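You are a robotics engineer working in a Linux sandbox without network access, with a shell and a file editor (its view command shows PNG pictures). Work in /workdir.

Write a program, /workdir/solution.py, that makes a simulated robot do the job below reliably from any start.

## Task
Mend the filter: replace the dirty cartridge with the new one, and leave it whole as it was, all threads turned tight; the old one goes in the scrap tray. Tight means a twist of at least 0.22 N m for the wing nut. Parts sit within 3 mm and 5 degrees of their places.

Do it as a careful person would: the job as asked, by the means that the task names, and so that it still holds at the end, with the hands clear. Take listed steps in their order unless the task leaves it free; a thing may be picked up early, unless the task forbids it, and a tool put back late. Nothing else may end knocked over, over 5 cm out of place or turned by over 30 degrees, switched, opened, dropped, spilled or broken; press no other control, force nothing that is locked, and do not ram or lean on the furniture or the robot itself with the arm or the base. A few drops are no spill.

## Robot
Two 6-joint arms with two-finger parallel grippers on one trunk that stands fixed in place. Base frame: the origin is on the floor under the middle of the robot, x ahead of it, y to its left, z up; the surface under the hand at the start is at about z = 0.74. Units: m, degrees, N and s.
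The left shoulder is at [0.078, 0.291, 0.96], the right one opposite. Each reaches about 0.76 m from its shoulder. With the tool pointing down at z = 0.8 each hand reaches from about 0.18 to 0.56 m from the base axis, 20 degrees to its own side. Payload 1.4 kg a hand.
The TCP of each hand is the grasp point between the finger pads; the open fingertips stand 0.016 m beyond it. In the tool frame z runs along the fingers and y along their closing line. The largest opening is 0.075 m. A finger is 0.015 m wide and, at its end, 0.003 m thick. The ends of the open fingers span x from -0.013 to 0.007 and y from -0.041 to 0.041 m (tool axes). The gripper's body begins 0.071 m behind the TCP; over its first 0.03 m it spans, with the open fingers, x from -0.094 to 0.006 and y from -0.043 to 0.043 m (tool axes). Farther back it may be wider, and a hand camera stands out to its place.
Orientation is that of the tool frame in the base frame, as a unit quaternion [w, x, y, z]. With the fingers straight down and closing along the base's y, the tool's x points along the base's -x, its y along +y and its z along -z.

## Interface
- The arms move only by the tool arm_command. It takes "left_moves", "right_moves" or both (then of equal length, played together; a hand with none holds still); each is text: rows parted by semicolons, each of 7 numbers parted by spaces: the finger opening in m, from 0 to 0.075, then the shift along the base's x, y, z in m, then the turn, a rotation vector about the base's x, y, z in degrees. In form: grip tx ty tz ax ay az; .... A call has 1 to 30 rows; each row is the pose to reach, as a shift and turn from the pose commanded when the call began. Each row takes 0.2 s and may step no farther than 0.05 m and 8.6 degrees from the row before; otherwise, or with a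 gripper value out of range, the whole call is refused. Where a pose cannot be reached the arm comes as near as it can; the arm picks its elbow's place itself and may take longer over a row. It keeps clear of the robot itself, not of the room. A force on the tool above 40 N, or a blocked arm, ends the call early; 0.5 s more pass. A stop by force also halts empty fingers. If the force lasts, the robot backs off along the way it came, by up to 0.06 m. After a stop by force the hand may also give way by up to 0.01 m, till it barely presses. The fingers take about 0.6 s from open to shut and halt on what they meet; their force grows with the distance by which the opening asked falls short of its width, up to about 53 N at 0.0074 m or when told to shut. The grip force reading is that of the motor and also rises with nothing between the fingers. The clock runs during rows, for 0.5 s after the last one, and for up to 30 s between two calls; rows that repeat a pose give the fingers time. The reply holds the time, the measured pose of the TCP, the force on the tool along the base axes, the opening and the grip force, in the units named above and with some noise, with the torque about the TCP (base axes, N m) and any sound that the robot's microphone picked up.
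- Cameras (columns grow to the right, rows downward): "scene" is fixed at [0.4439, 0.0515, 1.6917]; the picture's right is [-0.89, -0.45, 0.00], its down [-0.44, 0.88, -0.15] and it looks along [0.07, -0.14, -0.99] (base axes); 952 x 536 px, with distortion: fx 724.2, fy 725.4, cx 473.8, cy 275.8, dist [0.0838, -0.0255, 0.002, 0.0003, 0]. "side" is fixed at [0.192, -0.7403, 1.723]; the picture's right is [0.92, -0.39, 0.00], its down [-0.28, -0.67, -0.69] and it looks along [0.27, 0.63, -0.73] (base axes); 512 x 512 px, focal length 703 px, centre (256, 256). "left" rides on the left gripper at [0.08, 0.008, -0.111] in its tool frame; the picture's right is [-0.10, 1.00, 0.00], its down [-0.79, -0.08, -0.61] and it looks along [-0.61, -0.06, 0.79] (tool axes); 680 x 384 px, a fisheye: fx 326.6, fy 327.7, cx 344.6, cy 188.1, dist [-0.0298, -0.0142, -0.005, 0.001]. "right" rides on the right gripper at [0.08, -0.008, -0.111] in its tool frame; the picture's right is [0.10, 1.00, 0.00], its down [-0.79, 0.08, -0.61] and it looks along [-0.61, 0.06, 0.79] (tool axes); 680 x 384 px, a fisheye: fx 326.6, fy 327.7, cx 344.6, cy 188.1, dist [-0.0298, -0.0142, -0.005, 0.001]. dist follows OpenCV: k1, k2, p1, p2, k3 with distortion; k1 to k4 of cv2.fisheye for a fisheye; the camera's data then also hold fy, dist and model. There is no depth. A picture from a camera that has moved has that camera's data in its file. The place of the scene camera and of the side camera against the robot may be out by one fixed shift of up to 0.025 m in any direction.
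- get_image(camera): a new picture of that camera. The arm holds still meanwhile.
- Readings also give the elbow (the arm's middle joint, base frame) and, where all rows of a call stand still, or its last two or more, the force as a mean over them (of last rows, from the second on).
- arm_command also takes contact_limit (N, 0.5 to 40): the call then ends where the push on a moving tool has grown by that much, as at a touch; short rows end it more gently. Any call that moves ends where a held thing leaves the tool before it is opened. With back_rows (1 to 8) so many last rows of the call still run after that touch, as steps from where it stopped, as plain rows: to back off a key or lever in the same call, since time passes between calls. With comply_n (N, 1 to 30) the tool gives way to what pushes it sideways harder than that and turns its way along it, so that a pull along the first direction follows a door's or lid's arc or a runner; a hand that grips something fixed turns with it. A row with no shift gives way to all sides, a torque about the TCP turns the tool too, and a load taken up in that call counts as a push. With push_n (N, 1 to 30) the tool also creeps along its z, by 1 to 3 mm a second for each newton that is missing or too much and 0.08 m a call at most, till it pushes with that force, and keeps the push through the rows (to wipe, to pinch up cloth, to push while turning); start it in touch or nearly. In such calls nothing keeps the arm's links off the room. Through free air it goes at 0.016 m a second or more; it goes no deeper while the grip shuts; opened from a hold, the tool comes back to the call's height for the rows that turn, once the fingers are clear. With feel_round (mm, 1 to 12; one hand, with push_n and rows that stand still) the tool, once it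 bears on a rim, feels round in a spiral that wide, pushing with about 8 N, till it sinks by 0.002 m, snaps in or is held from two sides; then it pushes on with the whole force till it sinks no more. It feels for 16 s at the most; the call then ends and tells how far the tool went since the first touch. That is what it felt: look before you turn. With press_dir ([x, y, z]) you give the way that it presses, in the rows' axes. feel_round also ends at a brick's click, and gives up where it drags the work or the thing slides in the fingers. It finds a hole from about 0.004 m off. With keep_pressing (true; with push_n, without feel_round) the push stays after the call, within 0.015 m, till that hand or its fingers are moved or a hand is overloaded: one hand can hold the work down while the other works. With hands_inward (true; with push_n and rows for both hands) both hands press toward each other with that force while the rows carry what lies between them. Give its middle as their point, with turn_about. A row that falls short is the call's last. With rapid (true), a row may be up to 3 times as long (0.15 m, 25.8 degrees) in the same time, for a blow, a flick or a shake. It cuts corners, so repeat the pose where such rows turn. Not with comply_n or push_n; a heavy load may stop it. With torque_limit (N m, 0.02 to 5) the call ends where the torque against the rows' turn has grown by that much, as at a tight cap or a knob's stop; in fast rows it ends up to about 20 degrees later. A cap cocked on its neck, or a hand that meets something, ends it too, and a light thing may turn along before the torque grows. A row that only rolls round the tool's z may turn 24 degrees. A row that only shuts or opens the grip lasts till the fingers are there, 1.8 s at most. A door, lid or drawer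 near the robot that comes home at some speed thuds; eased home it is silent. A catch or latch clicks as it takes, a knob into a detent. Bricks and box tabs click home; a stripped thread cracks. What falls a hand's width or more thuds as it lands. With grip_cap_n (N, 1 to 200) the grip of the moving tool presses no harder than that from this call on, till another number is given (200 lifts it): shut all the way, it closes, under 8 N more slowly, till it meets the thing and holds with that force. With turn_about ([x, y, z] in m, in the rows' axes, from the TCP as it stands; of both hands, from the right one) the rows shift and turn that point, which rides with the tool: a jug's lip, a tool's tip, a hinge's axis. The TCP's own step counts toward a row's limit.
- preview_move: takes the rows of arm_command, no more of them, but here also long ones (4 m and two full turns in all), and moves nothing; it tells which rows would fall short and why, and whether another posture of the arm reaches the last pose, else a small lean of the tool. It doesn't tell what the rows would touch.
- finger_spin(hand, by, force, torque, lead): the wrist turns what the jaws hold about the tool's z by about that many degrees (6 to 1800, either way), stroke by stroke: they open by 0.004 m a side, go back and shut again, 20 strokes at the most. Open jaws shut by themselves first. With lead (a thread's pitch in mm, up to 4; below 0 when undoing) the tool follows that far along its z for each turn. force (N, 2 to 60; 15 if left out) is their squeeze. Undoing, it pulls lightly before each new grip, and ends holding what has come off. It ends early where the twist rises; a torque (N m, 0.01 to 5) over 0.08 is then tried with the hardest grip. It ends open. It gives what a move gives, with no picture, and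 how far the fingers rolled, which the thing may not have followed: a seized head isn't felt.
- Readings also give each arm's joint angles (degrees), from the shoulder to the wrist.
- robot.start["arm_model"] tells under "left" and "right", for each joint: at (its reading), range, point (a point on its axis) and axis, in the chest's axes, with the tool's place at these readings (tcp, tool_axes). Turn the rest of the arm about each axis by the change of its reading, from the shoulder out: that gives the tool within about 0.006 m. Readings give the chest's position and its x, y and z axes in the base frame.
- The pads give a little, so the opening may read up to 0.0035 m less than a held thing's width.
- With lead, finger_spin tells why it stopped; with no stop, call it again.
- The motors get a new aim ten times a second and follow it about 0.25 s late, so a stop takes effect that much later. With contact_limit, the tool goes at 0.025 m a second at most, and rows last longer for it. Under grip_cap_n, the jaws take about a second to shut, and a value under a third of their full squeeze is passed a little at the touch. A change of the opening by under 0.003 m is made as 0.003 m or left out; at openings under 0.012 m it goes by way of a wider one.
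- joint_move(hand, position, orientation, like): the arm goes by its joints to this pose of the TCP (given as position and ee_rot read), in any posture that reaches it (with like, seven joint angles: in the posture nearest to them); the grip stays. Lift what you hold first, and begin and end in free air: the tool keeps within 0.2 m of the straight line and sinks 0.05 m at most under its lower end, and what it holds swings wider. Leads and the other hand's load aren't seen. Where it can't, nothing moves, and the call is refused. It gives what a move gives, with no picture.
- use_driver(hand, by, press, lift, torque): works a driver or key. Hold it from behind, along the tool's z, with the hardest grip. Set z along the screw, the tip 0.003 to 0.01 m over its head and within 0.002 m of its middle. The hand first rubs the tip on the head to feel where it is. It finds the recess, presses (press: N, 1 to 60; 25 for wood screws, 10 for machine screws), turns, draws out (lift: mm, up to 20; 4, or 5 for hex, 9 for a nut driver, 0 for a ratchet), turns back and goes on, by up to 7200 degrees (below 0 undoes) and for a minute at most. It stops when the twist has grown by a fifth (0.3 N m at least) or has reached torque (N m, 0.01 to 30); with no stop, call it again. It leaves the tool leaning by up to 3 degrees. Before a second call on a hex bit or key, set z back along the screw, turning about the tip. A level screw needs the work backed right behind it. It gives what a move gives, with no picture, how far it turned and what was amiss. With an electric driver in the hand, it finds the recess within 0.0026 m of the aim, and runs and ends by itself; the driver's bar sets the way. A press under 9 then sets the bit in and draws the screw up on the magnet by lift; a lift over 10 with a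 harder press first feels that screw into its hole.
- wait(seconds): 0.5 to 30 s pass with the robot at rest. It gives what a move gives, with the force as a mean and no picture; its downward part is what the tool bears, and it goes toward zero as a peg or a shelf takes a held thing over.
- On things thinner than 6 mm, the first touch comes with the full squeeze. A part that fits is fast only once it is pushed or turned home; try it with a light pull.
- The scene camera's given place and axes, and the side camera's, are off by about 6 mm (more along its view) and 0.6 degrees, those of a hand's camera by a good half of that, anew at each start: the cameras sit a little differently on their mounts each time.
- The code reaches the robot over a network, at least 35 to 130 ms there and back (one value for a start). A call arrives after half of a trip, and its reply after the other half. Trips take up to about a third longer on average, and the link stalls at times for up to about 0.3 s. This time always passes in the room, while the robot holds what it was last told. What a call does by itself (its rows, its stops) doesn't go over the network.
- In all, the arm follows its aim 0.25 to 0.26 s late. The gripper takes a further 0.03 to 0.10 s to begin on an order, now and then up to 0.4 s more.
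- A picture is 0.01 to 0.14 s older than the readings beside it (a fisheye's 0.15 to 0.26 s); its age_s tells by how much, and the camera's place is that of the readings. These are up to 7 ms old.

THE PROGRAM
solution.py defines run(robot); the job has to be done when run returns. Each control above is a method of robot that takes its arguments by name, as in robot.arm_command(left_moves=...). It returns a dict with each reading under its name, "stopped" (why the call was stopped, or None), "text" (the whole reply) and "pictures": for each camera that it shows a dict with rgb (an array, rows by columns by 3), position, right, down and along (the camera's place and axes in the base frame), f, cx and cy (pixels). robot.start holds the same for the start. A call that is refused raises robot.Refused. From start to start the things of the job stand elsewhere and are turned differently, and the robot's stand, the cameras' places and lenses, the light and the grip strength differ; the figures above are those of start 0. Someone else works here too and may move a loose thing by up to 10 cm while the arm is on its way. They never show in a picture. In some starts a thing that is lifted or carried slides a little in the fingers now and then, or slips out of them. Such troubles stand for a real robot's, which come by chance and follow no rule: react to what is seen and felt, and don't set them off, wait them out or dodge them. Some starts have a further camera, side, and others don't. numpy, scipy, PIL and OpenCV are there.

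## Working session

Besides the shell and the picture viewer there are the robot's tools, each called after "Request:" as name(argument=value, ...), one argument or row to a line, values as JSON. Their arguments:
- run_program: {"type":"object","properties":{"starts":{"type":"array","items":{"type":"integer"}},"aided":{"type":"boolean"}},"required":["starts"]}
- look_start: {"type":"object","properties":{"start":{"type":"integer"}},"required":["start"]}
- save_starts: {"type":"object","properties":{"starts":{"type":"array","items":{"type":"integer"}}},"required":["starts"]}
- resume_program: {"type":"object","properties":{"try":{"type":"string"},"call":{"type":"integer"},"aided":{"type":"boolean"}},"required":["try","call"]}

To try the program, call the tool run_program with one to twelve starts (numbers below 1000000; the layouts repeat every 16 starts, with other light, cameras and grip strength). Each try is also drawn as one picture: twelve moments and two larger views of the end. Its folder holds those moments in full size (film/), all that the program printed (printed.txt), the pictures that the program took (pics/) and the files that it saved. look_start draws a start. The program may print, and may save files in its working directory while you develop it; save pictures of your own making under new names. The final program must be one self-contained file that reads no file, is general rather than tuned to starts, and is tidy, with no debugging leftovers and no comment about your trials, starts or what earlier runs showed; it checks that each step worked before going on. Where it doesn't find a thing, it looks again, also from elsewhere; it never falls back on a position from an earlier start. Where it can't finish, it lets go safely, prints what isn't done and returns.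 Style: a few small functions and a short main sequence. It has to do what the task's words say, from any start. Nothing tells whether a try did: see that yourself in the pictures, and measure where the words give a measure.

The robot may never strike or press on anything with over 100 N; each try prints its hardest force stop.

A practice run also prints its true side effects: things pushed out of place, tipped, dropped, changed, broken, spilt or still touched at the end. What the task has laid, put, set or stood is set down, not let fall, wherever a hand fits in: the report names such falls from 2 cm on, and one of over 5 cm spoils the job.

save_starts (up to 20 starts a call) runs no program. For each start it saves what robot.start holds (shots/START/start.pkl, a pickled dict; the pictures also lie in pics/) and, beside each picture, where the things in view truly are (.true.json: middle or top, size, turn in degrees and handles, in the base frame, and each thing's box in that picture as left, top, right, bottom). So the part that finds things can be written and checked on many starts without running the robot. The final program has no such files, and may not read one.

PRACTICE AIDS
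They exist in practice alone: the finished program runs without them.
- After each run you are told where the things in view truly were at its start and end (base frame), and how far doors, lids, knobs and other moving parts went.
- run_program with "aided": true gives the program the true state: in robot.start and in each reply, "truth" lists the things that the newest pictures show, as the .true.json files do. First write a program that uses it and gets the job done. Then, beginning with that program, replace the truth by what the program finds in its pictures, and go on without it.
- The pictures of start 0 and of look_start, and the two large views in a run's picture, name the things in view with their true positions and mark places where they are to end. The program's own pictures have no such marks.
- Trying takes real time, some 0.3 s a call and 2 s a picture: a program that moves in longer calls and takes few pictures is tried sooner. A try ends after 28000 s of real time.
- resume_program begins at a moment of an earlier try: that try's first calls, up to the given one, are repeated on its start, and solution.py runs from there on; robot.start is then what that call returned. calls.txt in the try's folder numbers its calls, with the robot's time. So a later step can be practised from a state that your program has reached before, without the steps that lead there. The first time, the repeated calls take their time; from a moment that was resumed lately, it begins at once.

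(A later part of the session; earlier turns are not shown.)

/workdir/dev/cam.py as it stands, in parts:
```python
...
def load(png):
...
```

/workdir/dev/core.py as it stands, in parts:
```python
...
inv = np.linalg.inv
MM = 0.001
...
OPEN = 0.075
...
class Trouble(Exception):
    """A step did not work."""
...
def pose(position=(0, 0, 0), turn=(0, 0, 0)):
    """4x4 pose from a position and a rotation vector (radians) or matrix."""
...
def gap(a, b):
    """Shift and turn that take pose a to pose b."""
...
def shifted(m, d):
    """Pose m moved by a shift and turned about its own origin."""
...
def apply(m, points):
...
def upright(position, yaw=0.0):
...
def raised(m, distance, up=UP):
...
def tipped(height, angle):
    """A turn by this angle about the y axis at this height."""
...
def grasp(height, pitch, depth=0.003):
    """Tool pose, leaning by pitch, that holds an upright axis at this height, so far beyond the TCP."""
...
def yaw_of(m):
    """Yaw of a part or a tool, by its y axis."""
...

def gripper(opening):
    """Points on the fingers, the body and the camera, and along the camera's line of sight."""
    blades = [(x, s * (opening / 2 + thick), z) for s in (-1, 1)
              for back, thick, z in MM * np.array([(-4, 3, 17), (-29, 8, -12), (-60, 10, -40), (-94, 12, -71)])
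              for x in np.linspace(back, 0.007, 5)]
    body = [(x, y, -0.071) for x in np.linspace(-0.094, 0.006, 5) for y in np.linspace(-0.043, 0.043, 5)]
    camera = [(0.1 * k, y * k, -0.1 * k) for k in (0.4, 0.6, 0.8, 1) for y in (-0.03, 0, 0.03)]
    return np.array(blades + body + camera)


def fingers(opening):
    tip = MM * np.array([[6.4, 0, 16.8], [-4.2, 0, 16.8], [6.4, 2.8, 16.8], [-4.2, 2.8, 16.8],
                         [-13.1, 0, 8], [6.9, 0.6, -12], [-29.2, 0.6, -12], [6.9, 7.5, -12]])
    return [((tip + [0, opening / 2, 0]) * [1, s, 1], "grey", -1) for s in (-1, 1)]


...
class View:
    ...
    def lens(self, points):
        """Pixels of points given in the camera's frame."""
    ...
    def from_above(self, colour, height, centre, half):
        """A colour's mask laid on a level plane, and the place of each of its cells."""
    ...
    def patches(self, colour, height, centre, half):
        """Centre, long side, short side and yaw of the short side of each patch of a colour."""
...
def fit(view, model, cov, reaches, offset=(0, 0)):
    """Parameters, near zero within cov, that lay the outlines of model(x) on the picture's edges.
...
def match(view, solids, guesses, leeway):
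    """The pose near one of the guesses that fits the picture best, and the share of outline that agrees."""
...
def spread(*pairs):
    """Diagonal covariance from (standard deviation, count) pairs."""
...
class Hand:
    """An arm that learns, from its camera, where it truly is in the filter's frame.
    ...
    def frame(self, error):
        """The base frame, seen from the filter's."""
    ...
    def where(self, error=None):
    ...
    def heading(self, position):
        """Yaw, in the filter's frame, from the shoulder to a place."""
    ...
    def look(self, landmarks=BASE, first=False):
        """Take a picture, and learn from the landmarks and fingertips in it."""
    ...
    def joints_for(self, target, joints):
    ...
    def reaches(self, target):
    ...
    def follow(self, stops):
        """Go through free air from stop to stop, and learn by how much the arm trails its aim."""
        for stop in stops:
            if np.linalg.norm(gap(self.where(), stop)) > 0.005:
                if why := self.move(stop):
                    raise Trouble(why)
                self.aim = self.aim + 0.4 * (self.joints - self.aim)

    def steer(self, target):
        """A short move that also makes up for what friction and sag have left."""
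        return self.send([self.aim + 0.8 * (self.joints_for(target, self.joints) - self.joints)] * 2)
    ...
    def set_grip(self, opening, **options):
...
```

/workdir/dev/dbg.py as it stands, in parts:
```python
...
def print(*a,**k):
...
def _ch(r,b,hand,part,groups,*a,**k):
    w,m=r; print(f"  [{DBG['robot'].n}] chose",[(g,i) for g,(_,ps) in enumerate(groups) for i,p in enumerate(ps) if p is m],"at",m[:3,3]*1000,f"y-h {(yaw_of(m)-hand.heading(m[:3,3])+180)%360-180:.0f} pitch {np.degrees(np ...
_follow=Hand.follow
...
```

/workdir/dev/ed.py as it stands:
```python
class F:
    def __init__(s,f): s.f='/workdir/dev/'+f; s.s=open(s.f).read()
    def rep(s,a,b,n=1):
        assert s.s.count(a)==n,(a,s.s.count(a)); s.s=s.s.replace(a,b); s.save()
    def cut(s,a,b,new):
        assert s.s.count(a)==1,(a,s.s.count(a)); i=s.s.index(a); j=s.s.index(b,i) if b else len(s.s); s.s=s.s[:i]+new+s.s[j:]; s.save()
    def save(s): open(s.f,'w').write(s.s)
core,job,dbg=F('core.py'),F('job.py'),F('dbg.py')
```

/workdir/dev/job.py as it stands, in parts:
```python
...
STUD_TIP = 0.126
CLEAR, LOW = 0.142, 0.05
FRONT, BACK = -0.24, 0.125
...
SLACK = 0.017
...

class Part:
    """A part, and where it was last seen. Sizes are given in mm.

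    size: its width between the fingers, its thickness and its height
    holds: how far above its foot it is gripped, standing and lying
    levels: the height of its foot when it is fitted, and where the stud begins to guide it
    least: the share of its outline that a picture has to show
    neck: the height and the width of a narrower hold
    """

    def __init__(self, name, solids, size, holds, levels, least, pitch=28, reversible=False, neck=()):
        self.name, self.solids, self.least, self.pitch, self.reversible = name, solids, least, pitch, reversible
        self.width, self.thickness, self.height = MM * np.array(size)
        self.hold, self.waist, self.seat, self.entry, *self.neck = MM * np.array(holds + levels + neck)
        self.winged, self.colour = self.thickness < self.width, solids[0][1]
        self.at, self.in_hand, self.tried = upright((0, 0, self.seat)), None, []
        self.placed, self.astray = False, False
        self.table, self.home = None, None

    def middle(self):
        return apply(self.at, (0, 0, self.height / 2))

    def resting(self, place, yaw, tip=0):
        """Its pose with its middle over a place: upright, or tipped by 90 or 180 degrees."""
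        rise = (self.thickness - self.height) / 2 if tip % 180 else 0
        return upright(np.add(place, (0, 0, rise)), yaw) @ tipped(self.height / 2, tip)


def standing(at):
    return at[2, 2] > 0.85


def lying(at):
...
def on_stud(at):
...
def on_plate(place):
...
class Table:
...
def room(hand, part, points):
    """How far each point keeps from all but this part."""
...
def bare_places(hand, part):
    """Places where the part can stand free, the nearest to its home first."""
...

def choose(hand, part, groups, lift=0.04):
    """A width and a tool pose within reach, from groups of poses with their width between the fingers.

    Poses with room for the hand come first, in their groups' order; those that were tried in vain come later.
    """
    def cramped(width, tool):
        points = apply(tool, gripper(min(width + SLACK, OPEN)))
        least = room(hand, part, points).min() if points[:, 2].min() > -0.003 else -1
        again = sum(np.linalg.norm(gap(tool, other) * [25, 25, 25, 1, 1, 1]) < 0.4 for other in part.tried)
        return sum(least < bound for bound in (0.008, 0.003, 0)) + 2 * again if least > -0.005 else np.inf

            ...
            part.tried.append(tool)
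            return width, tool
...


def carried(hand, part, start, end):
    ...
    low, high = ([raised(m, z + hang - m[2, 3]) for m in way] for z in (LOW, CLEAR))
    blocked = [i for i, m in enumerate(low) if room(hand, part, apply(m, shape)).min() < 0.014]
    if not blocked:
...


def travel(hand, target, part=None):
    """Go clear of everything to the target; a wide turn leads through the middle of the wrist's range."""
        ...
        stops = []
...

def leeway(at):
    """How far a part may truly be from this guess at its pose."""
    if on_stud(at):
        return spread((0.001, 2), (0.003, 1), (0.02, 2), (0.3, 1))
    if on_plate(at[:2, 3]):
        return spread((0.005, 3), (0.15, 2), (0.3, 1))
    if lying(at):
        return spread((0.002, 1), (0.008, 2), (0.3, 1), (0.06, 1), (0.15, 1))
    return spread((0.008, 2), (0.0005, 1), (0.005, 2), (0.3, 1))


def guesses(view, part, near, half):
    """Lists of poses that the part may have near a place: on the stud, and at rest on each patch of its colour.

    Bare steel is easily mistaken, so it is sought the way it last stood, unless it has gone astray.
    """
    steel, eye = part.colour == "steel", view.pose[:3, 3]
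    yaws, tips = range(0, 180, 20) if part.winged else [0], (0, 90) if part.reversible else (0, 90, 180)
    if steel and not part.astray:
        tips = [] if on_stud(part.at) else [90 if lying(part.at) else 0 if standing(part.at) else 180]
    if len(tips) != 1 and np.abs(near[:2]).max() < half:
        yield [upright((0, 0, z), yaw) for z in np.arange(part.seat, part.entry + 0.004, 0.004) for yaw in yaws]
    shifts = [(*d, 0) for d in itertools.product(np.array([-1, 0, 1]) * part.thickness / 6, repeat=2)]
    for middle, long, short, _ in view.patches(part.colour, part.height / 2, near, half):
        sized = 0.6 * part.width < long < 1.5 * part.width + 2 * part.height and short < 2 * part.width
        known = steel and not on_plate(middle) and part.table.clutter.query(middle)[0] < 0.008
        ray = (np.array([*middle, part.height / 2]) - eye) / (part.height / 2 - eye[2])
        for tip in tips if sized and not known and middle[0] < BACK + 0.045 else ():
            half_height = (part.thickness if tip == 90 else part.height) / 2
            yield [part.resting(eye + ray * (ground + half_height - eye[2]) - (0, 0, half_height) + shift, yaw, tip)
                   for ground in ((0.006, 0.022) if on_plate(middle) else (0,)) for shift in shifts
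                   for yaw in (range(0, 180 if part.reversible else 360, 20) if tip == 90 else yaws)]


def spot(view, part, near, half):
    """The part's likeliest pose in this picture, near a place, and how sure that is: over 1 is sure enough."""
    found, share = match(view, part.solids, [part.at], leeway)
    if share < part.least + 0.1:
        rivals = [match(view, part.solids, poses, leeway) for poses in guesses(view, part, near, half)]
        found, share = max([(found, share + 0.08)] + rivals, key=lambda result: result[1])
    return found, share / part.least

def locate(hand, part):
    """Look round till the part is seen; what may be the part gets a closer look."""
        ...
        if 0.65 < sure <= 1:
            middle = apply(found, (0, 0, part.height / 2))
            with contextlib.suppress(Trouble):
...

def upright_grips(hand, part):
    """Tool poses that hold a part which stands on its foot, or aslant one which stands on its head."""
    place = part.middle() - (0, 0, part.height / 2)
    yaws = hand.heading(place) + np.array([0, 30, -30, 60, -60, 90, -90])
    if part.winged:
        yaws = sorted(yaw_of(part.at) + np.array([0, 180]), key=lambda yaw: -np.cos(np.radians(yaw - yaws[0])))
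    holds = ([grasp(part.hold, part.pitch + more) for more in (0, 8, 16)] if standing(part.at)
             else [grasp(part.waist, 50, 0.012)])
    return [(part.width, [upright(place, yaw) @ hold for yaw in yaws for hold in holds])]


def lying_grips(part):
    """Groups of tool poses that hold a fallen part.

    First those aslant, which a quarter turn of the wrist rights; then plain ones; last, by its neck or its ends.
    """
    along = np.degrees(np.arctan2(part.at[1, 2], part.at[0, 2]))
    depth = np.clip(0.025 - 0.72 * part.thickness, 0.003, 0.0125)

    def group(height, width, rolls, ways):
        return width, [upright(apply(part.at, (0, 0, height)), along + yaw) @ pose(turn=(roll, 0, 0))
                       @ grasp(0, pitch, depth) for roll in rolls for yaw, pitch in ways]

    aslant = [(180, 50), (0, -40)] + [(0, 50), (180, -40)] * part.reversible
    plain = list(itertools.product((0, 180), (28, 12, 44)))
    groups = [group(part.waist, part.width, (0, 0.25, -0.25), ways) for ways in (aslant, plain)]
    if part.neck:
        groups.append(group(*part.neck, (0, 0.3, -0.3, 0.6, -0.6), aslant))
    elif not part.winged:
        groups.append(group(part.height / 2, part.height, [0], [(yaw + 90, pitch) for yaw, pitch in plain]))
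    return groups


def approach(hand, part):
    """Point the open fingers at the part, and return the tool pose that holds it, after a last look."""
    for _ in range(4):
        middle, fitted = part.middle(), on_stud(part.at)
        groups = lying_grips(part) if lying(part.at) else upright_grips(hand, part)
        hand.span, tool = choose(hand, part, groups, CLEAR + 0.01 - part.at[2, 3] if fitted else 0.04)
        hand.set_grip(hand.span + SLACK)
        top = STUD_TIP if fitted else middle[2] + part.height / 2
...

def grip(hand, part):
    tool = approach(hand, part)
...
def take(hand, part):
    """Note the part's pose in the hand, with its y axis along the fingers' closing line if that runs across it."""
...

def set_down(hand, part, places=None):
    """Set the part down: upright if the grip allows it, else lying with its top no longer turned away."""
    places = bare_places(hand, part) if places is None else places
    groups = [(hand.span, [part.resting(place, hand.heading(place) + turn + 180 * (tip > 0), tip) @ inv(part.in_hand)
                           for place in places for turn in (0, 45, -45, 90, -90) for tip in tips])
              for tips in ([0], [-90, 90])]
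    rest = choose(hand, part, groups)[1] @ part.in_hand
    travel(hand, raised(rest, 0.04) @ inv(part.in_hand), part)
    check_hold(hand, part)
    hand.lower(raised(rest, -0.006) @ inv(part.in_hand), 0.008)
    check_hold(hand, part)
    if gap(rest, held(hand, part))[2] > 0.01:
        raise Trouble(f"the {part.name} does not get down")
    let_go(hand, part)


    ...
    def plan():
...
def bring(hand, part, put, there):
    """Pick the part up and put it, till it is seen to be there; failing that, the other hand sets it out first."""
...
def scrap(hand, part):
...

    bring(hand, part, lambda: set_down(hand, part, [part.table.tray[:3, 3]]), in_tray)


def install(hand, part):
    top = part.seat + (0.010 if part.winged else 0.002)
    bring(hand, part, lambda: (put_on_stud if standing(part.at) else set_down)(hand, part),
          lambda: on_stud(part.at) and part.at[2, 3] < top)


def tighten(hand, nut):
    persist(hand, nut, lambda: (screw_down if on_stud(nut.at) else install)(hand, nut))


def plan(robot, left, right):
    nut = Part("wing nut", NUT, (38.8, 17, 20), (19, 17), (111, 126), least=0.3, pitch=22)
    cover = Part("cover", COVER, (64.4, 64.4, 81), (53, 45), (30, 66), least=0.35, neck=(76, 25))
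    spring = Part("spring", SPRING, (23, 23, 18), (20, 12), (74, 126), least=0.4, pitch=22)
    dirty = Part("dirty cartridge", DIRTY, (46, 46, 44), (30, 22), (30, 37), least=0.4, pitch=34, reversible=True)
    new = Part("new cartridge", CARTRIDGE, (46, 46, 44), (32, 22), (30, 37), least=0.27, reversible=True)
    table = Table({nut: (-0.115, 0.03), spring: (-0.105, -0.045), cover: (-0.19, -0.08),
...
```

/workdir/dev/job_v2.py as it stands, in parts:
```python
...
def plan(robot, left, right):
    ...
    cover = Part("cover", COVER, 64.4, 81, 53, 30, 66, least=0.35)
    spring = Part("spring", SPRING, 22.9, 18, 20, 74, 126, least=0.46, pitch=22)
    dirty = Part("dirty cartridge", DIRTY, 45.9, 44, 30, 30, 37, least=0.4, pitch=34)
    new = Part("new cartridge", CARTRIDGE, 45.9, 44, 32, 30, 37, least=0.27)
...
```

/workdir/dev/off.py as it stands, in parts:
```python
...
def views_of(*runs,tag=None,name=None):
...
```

View /tmp/m.png

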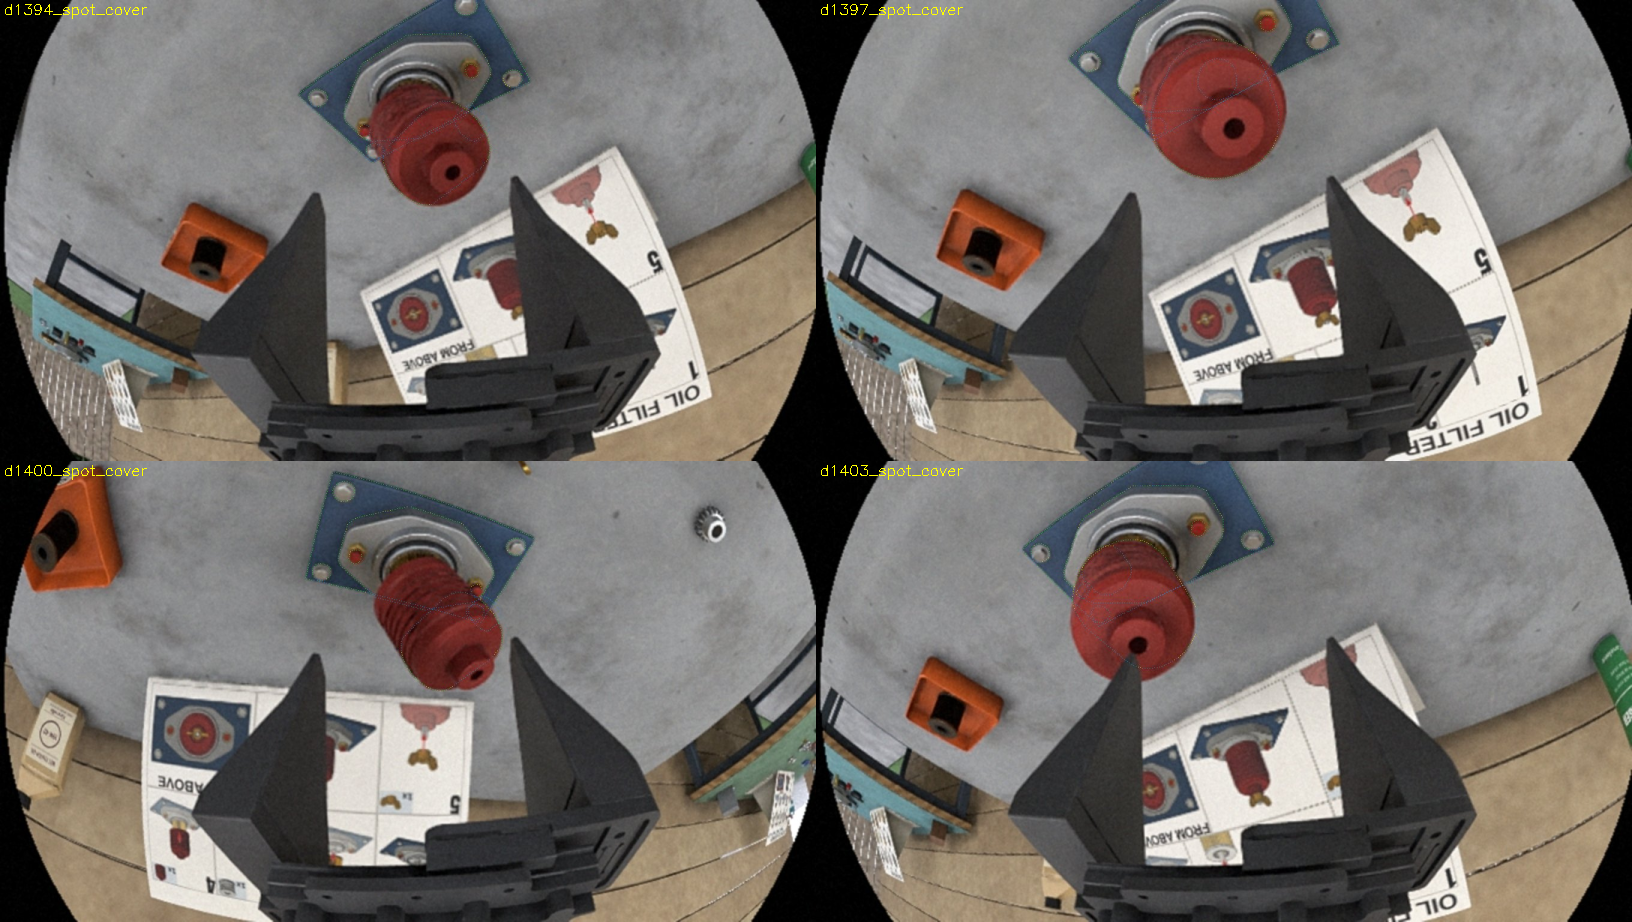

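```bash
cd /workdir/dev; cp core.py core_v5.py; cp job.py job_v5.py; cat /tmp/dry.py | head -30; python3 - <<'E'
exec(open('/workdir/dev/ed.py').read())
core.cut('def gripper(opening):','def fingers(','''def gripper(opening):
    """Points on the fingers, the body and the camera, and along the camera's line of sight."""
    blades = [(x, s * (opening / 2 + np.interp(z, [-0.071, -0.012, 0.017], [0.012, 0.008, 0.003])), z)
              for s in (-1, 1) for z in np.linspace(0.017, -0.071, 11) for x in np.linspace(z - 0.021, 0.007, 5)]
    body = [(x, y, -0.071) for x in np.linspace(-0.094, 0.006, 5) for y in np.linspace(-0.043, 0.043, 5)]
    camera = [(0.1 * k, y * k, -0.1 * k) for k in (0.4, 0.6, 0.8, 1) for y in (-0.03, 0, 0.03)]
    return np.array(blades + body + camera)


''')
core.rep('''                self.aim = self.aim + 0.4 * (self.joints - self.aim)
''','''                self.aim = self.aim + 0.4 * (self.joints - self.aim)
                if gap(self.where(), stop)[2] > 0.007:
                    self.steer(stop)
''')
job.rep('CLEAR, LOW = 0.142, 0.05','CLEAR, LOW = 0.142, 0.058')
job.rep('.min() < 0.014]','.min() < 0.02]')
job.cut('class Part:','def standing(','''class Part:
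    """A part, and where it was last seen. Sizes are given in mm.

    size: its width between the fingers, its thickness and its height
    holds: how far above its foot it is gripped, standing and lying
    levels: the height of its foot when it is fitted, and where the stud begins to guide it
    least: the share of its outline that a picture has to show
    tips: the angles by which it may be tipped when it rests; without 180, both its ends are alike
    ends: the length between its end faces, and how far off its axis the TCP stays to hold those
    """

    def __init__(self, name, solids, size, holds, levels, least, pitch=28, tips=(0, 90, 180), ends=()):
        self.name, self.solids, self.least, self.pitch, self.tips = name, solids, least, pitch, tips
        self.width, self.thickness, self.height = MM * np.array(size)
        self.hold, self.waist, self.seat, self.entry, *self.ends = MM * np.array(holds + levels + ends)
        self.corners, self.colour = np.vstack([corners for corners, _, _ in solids]), solids[0][1]
        self.winged, self.reversible = self.thickness < self.width, 180 not in tips
        self.at, self.in_hand, self.tried = upright((0, 0, self.seat)), None, []
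        self.placed, self.astray = False, False
        self.table, self.home = None, None

    def middle(self, at=None):
        return apply(self.at if at is None else at, (0, 0, self.height / 2))

    def resting(self, place, yaw, tip=0):
        """Its pose with its middle over a place, and its lowest point at that place's height."""
        at = upright(place, yaw) @ tipped(self.height / 2, tip)
        return raised(at, place[2] - apply(at, self.corners)[:, 2].min())


''')
job.cut('def choose(','def travel(','''def hover(part, tool):
    """The tool pose drawn back along the fingers till they are clear of the part and the stud."""
    held = apply(tool, (0, 0, 0))
    top = max(apply(part.at, part.corners)[:, 2].max(), STUD_TIP * on_stud(part.at)) if part.in_hand is None else held[2]
    return raised(tool, (top + 0.032 - held[2]) / tool[2, 2], tool[:3, 2])


def cramped(hand, part, width, tool):
    """How short of room the open hand is on its way in to a tool pose: 0 to 3, or endless where it can't be there."""
    if tool[2, 2] > -0.5:
        return np.inf
    shape = gripper(min(width + SLACK, OPEN))
    points = np.vstack([apply(m, shape) for m in (tool, hover(part, tool))])
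    least = room(hand, part, points).min() if points[:, 2].min() > -0.003 else -1
    return sum(least < bound for bound in (0.008, 0.003, 0)) if least > -0.005 else np.inf


def choose(hand, part, groups, lift=0.04, useful=lambda tool: True):
    """A width and a useful tool pose within reach, from groups of poses with their width between the fingers.

    Poses with room for the hand come first, in their groups' order; those that were tried in vain come later.
    """
    def again(tool):
        return sum(np.linalg.norm(gap(tool, other) * [25, 25, 25, 1, 1, 1]) < 0.4 for other in part.tried)

    options = [(cramped(hand, part, width, tool) + 2 * again(tool), i, width, tool)
               for i, (width, tools) in enumerate(groups) for tool in tools]
    for rank, _, width, tool in sorted(options, key=lambda option: (max(option[0], 1), option[1], option[0])):
        if rank < np.inf and all(map(hand.reaches, (tool, raised(tool, lift), hover(part, tool)))) and useful(tool):
            part.tried.append(tool)
            return width, tool
    raise Trouble(f"the {hand.side} hand has no room for the {part.name}")


def carried(hand, part, start, end):
    """Stops that take the held part from over one tool pose to over another, high only where they have to."""
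    shape = np.vstack([gripper(hand.span), part.middle(part.in_hand), apply(part.in_hand, part.corners)])
    way = [shifted(start, t * gap(start, end)) for t in np.linspace(0, 1, 30)]
    hang = max(-(shape @ m[2, :3]).min() for m in way)
    low, high = ([raised(m, z + hang - m[2, 3]) for m in way] for z in (LOW, CLEAR))
    blocked = [i for i, m in enumerate(low) if room(hand, part, apply(m, shape)).min() < 0.02]
    if not blocked:
        return [low[0], low[-1]]
    i, j = blocked[0] - 1, blocked[-1] + 1
    return (([low[0], low[i], high[i]] if i >= 0 else [high[0]])
            + ([high[j], low[j], low[-1]] if j < len(way) else [high[-1]]))


''')
job.rep('''    held = apply(tool, (0, 0, 0))
    top = max(apply(part.at, part.corners)[:, 2].max(), STUD_TIP * on_stud(part.at)) if part.in_hand is None else held[2]
    return raised(tool, (top + 0.032 - held[2]) / tool[2, 2], tool[:3, 2])
''','''    at = part.at if part.in_hand is None else tool @ part.in_hand
    top = max(apply(at, part.corners)[:, 2].max(), STUD_TIP * on_stud(at))
    return raised(tool, (top + 0.032 - tool[2, 3]) / tool[2, 2], tool[:3, 2])
''')
job.cut('def leeway(at):','def locate(','''def leeway(at):
    """How far a part may truly be from this guess at its pose."""
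    if on_stud(at) and at[2, 2] > 0.995:
        return spread((0.001, 2), (0.003, 1), (0.02, 2), (0.3, 1))
    if on_plate(at[:2, 3]) or 0.1 < abs(at[2, 2]) < 0.995:
        return spread((0.005, 3), (0.15, 2), (0.3, 1))
    if lying(at):
        return spread((0.002, 1), (0.008, 2), (0.3, 1), (0.06, 1), (0.15, 1))
    return spread((0.008, 2), (0.0005, 1), (0.005, 2), (0.3, 1))


def guesses(view, part, near, half):
    """Lists of poses that the part may have near a place: on the stud, straight or askew, and on each patch of its colour.

    Bare steel is easily mistaken, so it is sought the way it last stood, unless it has gone astray.
    """
    steel, eye = part.colour == "steel", view.pose[:3, 3]
    yaws, tips = range(0, 180, 20) if part.winged else [0], part.tips
    if steel and not part.astray:
        tips = [] if on_stud(part.at) else [90 if lying(part.at) else 0 if standing(part.at) else 180]
    if len(tips) != 1 and np.abs(near[:2]).max() < half:
        yield [upright((0, 0, z), yaw) for z in np.arange(part.seat, part.entry + 0.004, 0.004) for yaw in yaws]
        if part.astray and not steel:
            yield [upright((0, 0, part.entry + dz), yaw) @ tipped(0, tip)
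                   for dz in (-0.006, 0, 0.006) for yaw in range(0, 360, 30) for tip in (8, 16, 24)]
    shifts = [(*d, 0) for d in itertools.product(np.array([-1, 0, 1]) * part.thickness / 6, repeat=2)]
    for middle, long, short, _ in view.patches(part.colour, part.height / 2, near, half):
        sized = 0.6 * part.width < long < 1.5 * part.width + 2 * part.height and short < 2 * part.width
        known = steel and not on_plate(middle) and part.table.clutter.query(middle)[0] < 0.008
        ray = (np.array([*middle, part.height / 2]) - eye) / (part.height / 2 - eye[2])
        for tip in tips if sized and not known and middle[0] < BACK + 0.045 else ():
            rise = part.middle(part.resting((0, 0, 0), 0, tip))
            yield [part.resting(eye + ray * (ground + rise[2] - eye[2]) - rise + shift, yaw, tip)
                   for ground in ((0.006, 0.022) if on_plate(middle) else (0,)) for shift in shifts
                   for yaw in (range(0, 180 if part.reversible else 360, 20) if tip % 180 else yaws)]


def propped(view, part, at):
    """The pose near this one, and its share, of a part that may lean on something."""
    poses = [at @ upright((0, 0, 0), yaw) @ tipped(part.height / 2, 14) @ upright((0, 0, 0), -yaw)
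             for yaw in range(0, 360, 60)]
    found, share = match(view, part.solids, poses, lambda _: spread((0.008, 3), (0.25, 3)))
    return found, share * (-0.004 < apply(found, part.corners)[:, 2].min() < 0.024)


def spot(view, part, near, half):
    """The part's likeliest pose in this picture, near a place, and how sure that is: over 1 is sure enough."""
    found, share = match(view, part.solids, [part.at], leeway)
    if share < part.least + 0.1:
        rivals = [match(view, part.solids, poses, leeway) for poses in guesses(view, part, near, half)]
        if part.astray and part.colour != "steel":
            best = sorted(rivals, key=lambda result: result[1])[-2:]
            rivals += [(at, share - 0.08) for at, share in (propped(view, part, at) for at, _ in best)]
        found, share = max([(found, share + 0.08)] + rivals, key=lambda result: result[1])
    return found, share / part.least


''')
job.rep("middle = apply(found, (0, 0, part.height / 2))","middle = part.middle(found)")
job.cut('def upright_grips(','def grip(hand','''def upright_grips(hand, part):
    """Groups of tool poses that hold a part which stands on its foot, or aslant one which stands on its head."""
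    foot = part.at if standing(part.at) else part.at @ tipped(part.height / 2, 180)
    yaws = hand.heading(foot[:3, 3]) + np.array([0, 30, -30, 60, -60, 90, -90])
    if part.winged:
        yaws = sorted(yaw_of(foot) + np.array([0, 180]), key=lambda yaw: -np.cos(np.radians(yaw - yaws[0])))
    holds = ([grasp(part.hold, part.pitch + more) for more in (0, 8, 16)] if standing(part.at)
             else [grasp(part.waist, 50, 0.012)], [grasp(part.hold, pitch) for pitch in (12, -5, -22)])
    return [(part.width, [foot @ upright((0, 0, 0), yaw - yaw_of(foot)) @ hold for yaw in yaws for hold in group])
            for group in holds]


def lying_grips(part, at):
    """Groups of tool poses that hold a fallen part.

    First those aslant, which a quarter turn of the wrist rights; then plain ones; last, by its ends.
    """
    along = np.degrees(np.arctan2(at[1, 2], at[0, 2]))
    depth = np.clip(0.025 - 0.72 * part.thickness, 0.003, 0.0125)

    def group(width, height, depth, ways):
        return width, [upright(apply(at, (0, 0, height)), along + yaw) @ pose(turn=(roll, 0, 0)) @ grasp(0, pitch, depth)
                       for roll in ((0, 0.25, -0.25) if width == part.width else [0]) for yaw, pitch in ways]

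    aslant = [(180, 50), (0, -40)] + [(0, 50), (180, -40)] * part.reversible
    plain = list(itertools.product((0, 180), (28, 12, 44, -5, -22, -38)))
    groups = [group(part.width, part.waist, depth, ways) for ways in (aslant, plain)]
    if part.ends:
        length, depth = part.ends
        groups.append(group(length, length / 2, depth, [(yaw + 90, pitch) for yaw, pitch in plain]))
    return groups


def approach(hand, part):
    """Point the open fingers at the part, and return the tool pose that holds it, after a last look."""
    for _ in range(4):
        before, middle = part.at, part.middle()
        groups = lying_grips(part, before) if lying(before) else upright_grips(hand, part)
        hand.span, tool = choose(hand, part, groups, CLEAR + 0.01 - before[2, 3] if on_stud(before) else 0.04)
        hand.set_grip(hand.span + SLACK)
        travel(hand, hover(part, tool))
        found, sure = spot(hand.look(), part, middle, 0.14)
        turn = gap(before, found)[3:] if part.winged else np.cross(before[:3, 2], found[:3, 2])
        still = np.linalg.norm(part.middle(found) - middle) < 0.007 and np.linalg.norm(turn) < 0.3
        if sure <= (0.75 if still else 1):
            break
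        part.at = found
        if still and before[:3, 2] @ found[:3, 2] > 0:
            return pose(part.middle(), turn) @ pose(-middle) @ tool
        part.tried.pop()
    part.astray = part.colour != "steel"
    raise Trouble(f"the {part.name} is no longer where it was")


''')
job.cut('def set_down(','    travel(hand, raised(rest, 0.04)','''def set_down(hand, part, places=None):
    """Set the part down at one of the places, or else on the bare table, and there only so that it can be righted."""
    def useful(tool):
        at = tool @ part.in_hand
        width, tools = lying_grips(part, at)[0]
        return places is not None or standing(at) or any(
            room(hand, part, np.vstack([apply(m, gripper(OPEN)) for m in (grip, raised(grip, -0.12, grip[:3, 2]))])).min() > 0.008
            and hand.reaches(grip) and hand.reaches(raised(grip, -0.12, grip[:3, 2])) for grip in tools[:len(tools) // 3])

    groups = [(hand.span, [part.resting(place, hand.heading(place) + turn, tip) @ inv(part.in_hand)
                           for place in (bare_places(hand, part) if places is None else places)
                           for turn in turns for tip in tips])
              for tips, turns in (([0], (0, 45, -45, 90, -90)), ([-90, 90], (0, 45, -45, 90, -90, 135, -135, 180)))]
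    rest = choose(hand, part, groups, useful=useful)[1] @ part.in_hand
''')
job.rep('least=0.35, neck=(76, 25))','least=0.46,\n                 tips=(0, 90, 138, 180), ends=(67.2, 31))')
job.rep('least=0.4, pitch=22)','least=0.4, pitch=22, ends=(18, 8))')
job.rep('least=0.4, pitch=34, reversible=True)','least=0.4, pitch=34,\n                 tips=(0, 90), ends=(44, 3))')
job.rep('least=0.27, reversible=True)','least=0.27, tips=(0, 90), ends=(44, 3))')
E
```

```text
# dry run of planning code
exec(open('/workdir/dev/off.py').read())
import time
class R: start=pickle.load(open('/workdir/runs/016_start16/start.pkl','rb')); Refused=ValueError
ck=pickle.load(open('/workdir/runs/016_start16/ck2.pkl','rb'))
L,Rr=Hand(R,'left'),Hand(R,'right'); L.__dict__.update(ck[2][0]); Rr.__dict__.update(pickle.load(open('/workdir/runs/016_start16/ck7.pkl','rb'))[2][1])
steps=plan(R,L,Rr); P={a.name.split()[0]:a for s in steps for a in s if isinstance(a,Part)}; T=P['cover'].table
T.clutter=ck[5]; T.tray=upright((0.05,-0.23,0.004),0); P['new'].at=upright((0.062,0.118,0))
pts=T.clutter.data; T.clutter=KDTree(pts[np.linalg.norm(pts-(0.062,0.118),axis=1)>0.055])
def show(h,w,m): return f"w {w*1000:.0f} at {m[:3,3]*1000} y-h {(yaw_of(m)-h.heading(m[:3,3])+180)%360-180:.0f} pitch {np.degrees(np.arcsin(-m[2,0])):.0f} roll {np.degrees(np.arcsin(m[2,1])):.0f}"
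def do(h,p,goal=None):
    p.tried=[]; t0=time.time()
    h.span,tool=choose(h,p,lying_grips(p) if lying(p.at) else upright_grips(h,p)); print(p.name,'grip',show(h,h.span,tool),'room %.0f'%(room(h,p,apply(tool,gripper(min(h.span+SLACK,OPEN)))).min()*1000))
    h.joints=h.joints_for(tool,h.zero); take(h,p); tool=raised(tool,CLEAR-p.at[2,3] if on_stud(p.at) else 0.016); h.joints=h.joints_for(tool,h.joints)
    h.follow=lambda stops: print('     via',[((s@p.in_hand)[:3,3]*1000).round().astype(int).tolist() for s in stops])
    if goal=='stud': at=upright((0,0,p.seat)); travel(h,upright((0,0,CLEAR+0.003),h.heading((0,0)))@inv(p.in_hand),p)
    else:
        places=bare_places(h,p) if goal is None else goal
        groups=[(h.span,[p.resting(place,h.heading(place)+turn+180*(tip>0),tip)@inv(p.in_hand) for place in places for turn in (0,45,-45,90,-90) for tip in tips]) for tips in ([0],[-90,90])]
        w,m=choose(h,p,groups); at=m@p.in_hand; print('     rest',show(h,w,m),'up %.1f'%at[2,2],'t %.1f'%(time.time()-t0)); travel(h,raised(m,0.04),p)
    p.at,p.in_hand=at,None
if __name__=='__main__':
    for k in ('wing','cover','spring'): do(L,P[k])
    do(Rr,P['dirty'],[T.tray[:3,3]])
    for k in ('new','spring','cover','wing'): do(L,P[k],'stud')
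    c=P['cover']
    for y in (0.1,-0.1):
      for yaw in (0,45,90,-90):
        c.at=c.resting((-0.337+(0.032 if abs(yaw)==90 else 0.041 if yaw==0 else 0.051),y,0),yaw,90)
        try: print(y,yaw,end=' '); do(L,c)
```

```bash
cd /workdir/dev; python3 - <<'E'
exec(open('/workdir/dev/ed.py').read())
job.cut('def hover(','def carried(','''def hover(part, at, tool):
    """The tool pose drawn back along the fingers till they are clear of the stud and of the part at this pose."""
    top = max(apply(at, part.corners)[:, 2].max(), STUD_TIP * on_stud(at))
    return raised(tool, (top + 0.032 - tool[2, 3]) / tool[2, 2], tool[:3, 2])


def cramped(hand, part, at, width, tool):
    """How short of room the open hand is on its way in to the part: 0 to 3, or endless where it doesn't fit."""
    if tool[2, 2] > -0.5:
        return np.inf
    points = np.vstack([apply(m, gripper(min(width + SLACK, OPEN))) for m in (tool, hover(part, at, tool))])
    least = room(hand, part, points).min() if points[:, 2].min() > -0.003 else -1
    return sum(least < bound for bound in (0.008, 0.003, 0)) if least > -0.005 else np.inf


def in_reach(hand, part, at, tool):
    lift = CLEAR + 0.01 - at[2, 3] if on_stud(at) else 0.04
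    return all(map(hand.reaches, (tool, raised(tool, lift), hover(part, at, tool))))


def choose(hand, part, groups, useful=lambda at: True):
    """A width and a tool pose to pick the part up or set it down, from groups of poses with their width.

    Poses with room for the hand come first, in their groups' order; those that were tried in vain come later.
    """
    options = []
    for i, (width, tools) in enumerate(groups):
        for tool in tools:
            at = part.at if part.in_hand is None else tool @ part.in_hand
            again = sum(np.linalg.norm(gap(tool, other) * [25, 25, 25, 1, 1, 1]) < 0.4 for other in part.tried)
            if (rank := cramped(hand, part, at, width, tool) + 2 * again) < np.inf:
                options.append(((max(rank, 1), i, rank), at, width, tool))
    for _, at, width, tool in sorted(options, key=lambda option: option[0]):
        if in_reach(hand, part, at, tool) and useful(at):
            part.tried.append(tool)
            return width, tool
    raise Trouble(f"the {hand.side} hand has no room for the {part.name}")


''')
job.rep("choose(hand, part, groups, CLEAR + 0.01 - before[2, 3] if on_stud(before) else 0.04)","choose(hand, part, groups)")
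job.rep("travel(hand, hover(part, tool))","travel(hand, hover(part, before, tool))")
job.cut('def set_down(','    travel(hand, raised(rest, 0.04)','''def rightable(hand, part, at):
    width, tools = lying_grips(part, at)[0]
    return any(cramped(hand, part, at, width, tool) == 0 and in_reach(hand, part, at, tool) for tool in tools)


def set_down(hand, part, place=None):
    """Set the part down, upright if the grip allows it: at this place, or on the bare table where it can be righted."""
    places = bare_places(hand, part) if place is None else [place]
    groups = [(hand.span, [part.resting(site, hand.heading(site) + turn, tip) @ inv(part.in_hand)
                           for site in places for turn in (0, 45, -45, 90, -90, 135, -135, 180) for tip in tips])
              for tips in ([0], [-90, 90])]
    tool = choose(hand, part, groups, lambda at: standing(at) or place is not None or rightable(hand, part, at))[1]
    rest = tool @ part.in_hand
''')
job.rep("set_down(hand, part, [part.table.tray[:3, 3]])","set_down(hand, part, part.table.tray[:3, 3])")
job.cut('def install(','def tighten(','''def install(hand, part):
    def put():
        suited = standing(part.at) and hand.reaches(upright((0, 0, CLEAR), hand.heading((0, 0))) @ inv(part.in_hand))
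        (put_on_stud if suited else set_down)(hand, part)

    top = part.seat + (0.010 if part.winged else 0.002)
    bring(hand, part, put, lambda: on_stud(part.at) and part.at[2, 3] < top)


''')
dbg.rep("room {room(hand,part,apply(m,gripper(min(w+SLACK,OPEN)))).min()*1000:.0f}","w {w*1000:.0f} room {room(hand,part,apply(m,gripper(min(w+SLACK,OPEN)))).min()*1000:.0f}")
E
cat > /tmp/dry.py <<'E'
exec(open('/workdir/dev/off.py').read())
import time
class R: start=pickle.load(open('/workdir/runs/019_start48/start.pkl','rb')); Refused=ValueError
ck=pickle.load(open('/workdir/runs/019_start48/ck4.pkl','rb'))
L,Rr=Hand(R,'left'),Hand(R,'right'); L.__dict__.update(ck[2][0]); Rr.__dict__.update(ck[2][1])
steps=plan(R,L,Rr); P={a.name.split()[0]:a for s in steps for a in s if isinstance(a,Part)}; T=P['cover'].table
T.clutter=ck[5]; T.tray=upright((0.05,-0.23,0.004),0); P['new'].at=upright((0.062,0.118,0))
def show(h,w,m): return f"w {w*1000:.0f} at {m[:3,3]*1000} y-h {(yaw_of(m)-h.heading(m[:3,3])+180)%360-180:.0f} pitch {np.degrees(np.arcsin(-m[2,0])):.0f} roll {np.degrees(np.arcsin(m[2,1])):.0f}"
class Done(Exception): pass
def do(h,p,goal=None,say=print):
    global travel
    p.tried=[]; t0=time.time()
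    h.span,tool=choose(h,p,lying_grips(p,p.at) if lying(p.at) else upright_grips(h,p)); rm=room(h,p,apply(tool,gripper(min(h.span+SLACK,OPEN)))).min()*1000
    say(p.name,'grip',show(h,h.span,tool),'room %.0f'%rm)
    h.joints=h.joints_for(tool,h.zero); take(h,p)
    if goal=='stud': at=upright((0,0,p.seat))
    else:
        def travel(hand,target,part): raise Done(raised(target,-0.04))
        try: set_down(h,p,goal if goal is None else np.array(goal))
        except Done as d: m=d.args[0]
        finally: ih,p.in_hand=p.in_hand,None
        at=m@ih; say('     rest',show(h,h.span,m),'up %.1f'%at[2,2],'t %.1f'%(time.time()-t0))
    p.at,p.in_hand=at,None
    return rm
if __name__=='__main__':
    for k in ('wing','cover','spring'): do(L,P[k])
    do(Rr,P['dirty'],(0.05,-0.23,0.004))
    for k in ('new','spring','cover','wing'): do(L,P[k],'stud')
    c=P['cover']; P['wing'].at=upright(P['wing'].home)
    for y in (0.05,-0.12):
      for yaw in (0,30,60,90,120,150,180,-90,-45):
        c.at=c.resting((0,y,0),yaw,90); c.at[0,3]+=-0.337-apply(c.at,c.corners)[:,0].min(); out=[]
        for i in range(3):
            try: out.append((round(do(L,c,say=lambda *a:0)),round(L.span*1000),'up' if standing(c.at) else 'ly'))
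            except Trouble as t: out.append(str(t)[-20:]); break
            if standing(c.at): break
        print(y,yaw,out)
E
python3 /tmp/dry.py
```

```text
wing nut grip w 39 at [ -3.9   0.  131.7] y-h 31 pitch 22 roll 0 room 80
     rest w 39 at [-118.2   32.3   20.7] y-h -0 pitch 22 roll -0 up 1.0 t 2.5
cover grip w 64 at [-3.5  2.1 84.2] y-h 0 pitch 28 roll 0 room 48
     rest w 64 at [-192.3  -76.7   54.2] y-h -0 pitch 28 roll 0 up 1.0 t 2.1
spring grip w 23 at [-3.4  2.  95.7] y-h 0 pitch 22 roll 0 room 59
     rest w 23 at [-107.9  -42.3   21.7] y-h -0 pitch 22 roll 0 up 1.0 t 3.4
dirty cartridge grip w 46 at [-3.3 -2.6 60.8] y-h 0 pitch 34 roll 0 room 25
     rest w 46 at [  46. -231.   35.] y-h 0 pitch 34 roll -0 up 1.0 t 0.1
new cartridge grip w 46 at [ 58.1 117.   33.2] y-h 30 pitch 28 roll 0 room 15
spring grip w 23 at [-107.9  -42.3   21.7] y-h 0 pitch 22 roll -0 room 8
cover grip w 64 at [-192.3  -76.7   54.2] y-h 0 pitch 28 roll -0 room 22
wing nut grip w 39 at [-118.2   32.3   20.7] y-h 0 pitch 22 roll -0 room 22
0.05 0 [(7, 64, 'up')]
0.05 30 [(1, 64, 'up')]
0.05 60 [(3, 67, 'ly'), (9, 64, 'up')]
0.05 90 [(16, 67, 'ly'), (26, 64, 'up')]
0.05 120 [(4, 67, 'ly'), (26, 64, 'up')]
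0.05 150 ['o room for the cover']
0.05 180 [(-2, 64, 'ly'), (37, 64, 'up')]
0.05 -90 [(16, 67, 'ly'), (39, 64, 'up')]
0.05 -45 [(0, 67, 'ly'), (39, 64, 'up')]
-0.12 0 [(7, 64, 'up')]
-0.12 30 [(4, 64, 'up')]
-0.12 60 ['o room for the cover']
-0.12 90 [(2, 67, 'ly'), (9, 64, 'up')]
-0.12 120 [(3, 67, 'ly'), (26, 64, 'up')]
-0.12 150 ['o room for the cover']
-0.12 180 [(-2, 64, 'ly'), (37, 64, 'up')]
-0.12 -90 [(2, 67, 'ly'), (39, 64, 'up')]
-0.12 -45 [(-3, 67, 'ly'), (39, 64, 'up')]
```

```bash
cd /workdir/dev; python3 - <<'E'
exec(open('/workdir/dev/ed.py').read())
job.cut('def lying_grips(','def approach(','''def lying_grips(part, at):
    """Groups of tool poses that hold a fallen part.

    First those aslant, which a quarter turn of the wrist rights; then plain ones; then by its ends and near its foot.
    """
    def group(width, height, depth, ways, rolls=(0, 0.25, -0.25)):
        return width, [upright(apply(at, (0, 0, height)), along + yaw) @ pose(turn=(roll, 0, 0)) @ grasp(0, pitch, depth)
                       for roll in rolls for yaw, pitch in ways]

    along = np.degrees(np.arctan2(at[1, 2], at[0, 2]))
    depth = np.clip(0.025 - 0.72 * part.thickness, 0.003, 0.0125)
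    aslant = [(180, 50), (0, -40)] + [(0, 50), (180, -40)] * part.reversible
    plain = list(itertools.product((0, 180), (28, 12, 44, -5, -22, -38)))
    groups = [group(part.width, part.waist, depth, ways) for ways in (aslant, plain)]
    if part.ends:
        length, off = part.ends
        groups += [group(length, length / 2, off, [(yaw + 90, pitch) for yaw, pitch in plain], [0]),
                   group(part.width, part.waist / 2, depth, plain)]
    return groups


''')
E
cat > /tmp/dry2.py <<'E'
__name__='x'; exec(open('/tmp/dry.py').read())
P['wing'].at=upright(P['wing'].home)
def can(h,p):
    p.tried=[]
    try: w,tool=choose(h,p,lying_grips(p,p.at) if lying(p.at) else upright_grips(h,p)); return round(room(h,p,apply(tool,gripper(min(w+SLACK,OPEN)))).min()*1000)
    except Trouble: return None
for k,tips in (('cover',(0,90,138)),('new',(0,90))):
  c=P[k]; keep=c.at
  for tip in tips:
    for y in (0.2,0.05,-0.05,-0.15,-0.3):
      out=[]
      for yaw in (range(0,360,30) if tip else [0]):
        c.at=c.resting((0,y,0),yaw,tip); c.at[0,3]+=-0.337-apply(c.at,c.corners)[:,0].min()
        out.append(f"{can(L,c)}/{can(Rr,c)}".replace('None','-'))
      print(k,tip,y,' '.join(out))
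  c.at=keep
E
python3 /tmp/dry2.py
```

```text
cover 0 0.2 -/-
cover 0 0.05 -/-3
cover 0 -0.05 -/-1
cover 0 -0.15 -/0
cover 0 -0.3 -/0
cover 90 0.2 8/- 0/-4 3/- 16/- 4/- 2/4 16/- 3/-2 4/- 16/- 3/-4 1/4
cover 90 0.05 7/19 1/4 3/15 16/3 4/-4 3/12 10/10 1/6 4/16 16/3 3/0 1/16
cover 90 -0.05 7/20 4/9 3/10 15/28 4/7 2/4 21/11 1/5 0/17 16/28 3/10 1/13
cover 90 -0.15 7/15 4/11 -/12 2/27 3/8 -/6 21/8 1/8 -/18 2/27 3/11 -/9
cover 90 -0.3 -/15 0/9 -/3 -/22 -/10 -/9 -/8 2/10 -/10 -/22 -/4 -/9
cover 138 0.2 15/- -3/-3 5/- 16/- 1/- -/4 13/- -/- 1/- 16/- 5/- -3/4
cover 138 0.05 12/0 -3/4 1/13 16/14 1/-5 -/5 12/6 -/0 -3/10 16/14 4/-5 -2/9
cover 138 -0.05 16/8 -3/11 0/14 3/15 1/10 -/6 12/10 -3/7 -3/11 16/15 4/-4 -2/10
cover 138 -0.15 1/24 -4/11 -/15 2/15 1/11 -/9 12/10 -/8 -/12 2/15 4/14 -/9
cover 138 -0.3 -/15 -3/9 -/15 -/15 -/13 -/4 -/10 -/4 -/14 -/15 -/15 -/9
new 0 0.2 -/-
new 0 0.05 -/-
new 0 -0.05 -/-
new 0 -0.15 -/-
new 0 -0.3 -/-
new 90 0.2 -/- -/- -/- -/- -/- -/-5 -4/- -/- -/- -/- -/- -/-
new 90 0.05 -/-4 -/- -/- -/- -/- -/1 -4/7 -/-3 -/- -/- -/- -/-
new 90 -0.05 -/-3 -/- -/- -/-1 -/- -/3 -4/9 -/-2 -/- -/-1 -/- -/-
new 90 -0.15 -/-1 -/- -/- -/0 -/- -/-1 -5/4 -/-1 -/- -/0 -/- -/-
new 90 -0.3 -/1 -/- -/- -/1 -/- -/0 -/4 -/0 -/- -/1 -/- -/-
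```

```bash
cat > /tmp/dry3.py <<'E'
__name__='x'; exec(open('/tmp/dry.py').read())
im=np.full((500,500,3),255,np.uint8)
for x,y in T.clutter.data: cv2.circle(im,(int(250-y*500),int(200-x*500)),0,(0,0,0),1)
cv2.line(im,(0,int(200+.337*500)),(500,int(200+.337*500)),(0,0,255))
cv2.imwrite('/tmp/m.png',im)
E
python3 /tmp/dry3.py
```

```text
(no output)
```

View /tmp/m.png

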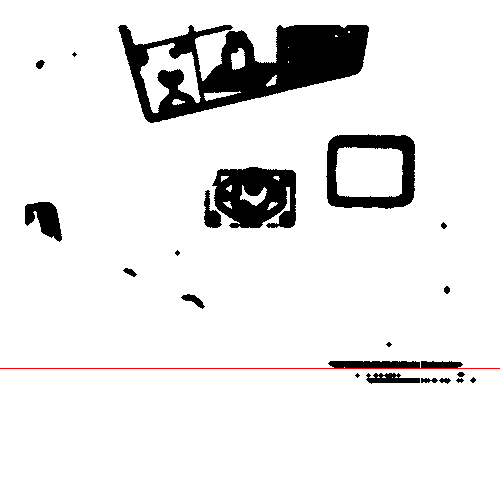

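```bash
cat > /tmp/dry3.py <<'E'
__name__='x'; exec(open('/tmp/dry.py').read())
c=P['new']; c.at=c.resting((0,0.05,0),90,90); c.at[0,3]+=-0.337-apply(c.at,c.corners)[:,0].min()
print('face',apply(L.frame(L.error),(0.163,0.1,0.8)), apply(Rr.frame(Rr.error),(0.163,0.1,0.8)))
for h in (L,Rr):
  w,ts=lying_grips(c,c.at)[2]
  for t in ts:
    g=gripper(w+SLACK); r=room(h,c,apply(t,g))
    if abs(yaw_of(t))<90: print(h.side,show(h,w,t),round(r.min()*1000),g[r.argmin()]*1000,h.reaches(t),in_reach(h,c,c.at,t))
ims=[]
for v in views_of('019',tag='overview'):
    busy,pts=v.from_above('busy',0,(-0.19,0.17),0.14)
    u,w=np.moveaxis(v.lens(apply(inv(v.pose),pts)).astype(np.float32),-1,0); rgb=cv2.remap(np.clip(v.rgb*2,0,255).astype(np.uint8),u,w,1)
    a=ndimage.binary_opening(busy,iterations=2); b=ndimage.binary_opening(ndimage.binary_closing(busy,iterations=4),iterations=2)
    ims.append(np.vstack([rgb[...,::-1]]+[np.dstack([m*255]*3).astype(np.uint8) for m in (busy,a,b)]))
cv2.imwrite('/tmp/m.png',np.hstack(ims))
E
python3 /tmp/dry3.py
```

```text
face [-0.3  0.   0.1] [-0.3  0.1  0.1]
left w 44 at [-317.6   50.    24.7] y-h 63 pitch 28 roll 0 -82 [ 60. -18. -60.] False False
left w 44 at [-317.1   50.    25.8] y-h 63 pitch 12 roll 0 -63 [ 60. -18. -60.] True True
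left w 44 at [-317.7   50.    23.6] y-h 63 pitch 44 roll 0 -109 [ 80. -24. -80.] False False
left w 44 at [-316.2   50.    26.8] y-h 62 pitch -5 roll 0 -43 [ 60. -18. -60.] True True
left w 44 at [-315.2   50.    27.4] y-h 62 pitch -22 roll 0 -29 [ 60. -18. -60.] True True
left w 44 at [-314.    50.    27.7] y-h 62 pitch -38 roll 0 -14 [  7.  -33.5  17. ] True True
right w 44 at [-317.6   50.    24.7] y-h -73 pitch 28 roll 0 -77 [ 80. -24. -80.] True True
right w 44 at [-317.1   50.    25.8] y-h -73 pitch 12 roll 0 -61 [ 60.  18. -60.] True True
right w 44 at [-317.7   50.    23.6] y-h -73 pitch 44 roll 0 -109 [ 100.  -30. -100.] True True
right w 44 at [-316.2   50.    26.8] y-h -73 pitch -5 roll 0 -43 [ 60.  18. -60.] True True
right w 44 at [-315.2   50.    27.4] y-h -73 pitch -22 roll 0 -21 [ 60.  18. -60.] True True
right w 44 at [-314.    50.    27.7] y-h -73 pitch -38 roll 0 -2 [ 7.  33.5 17. ] True False
```

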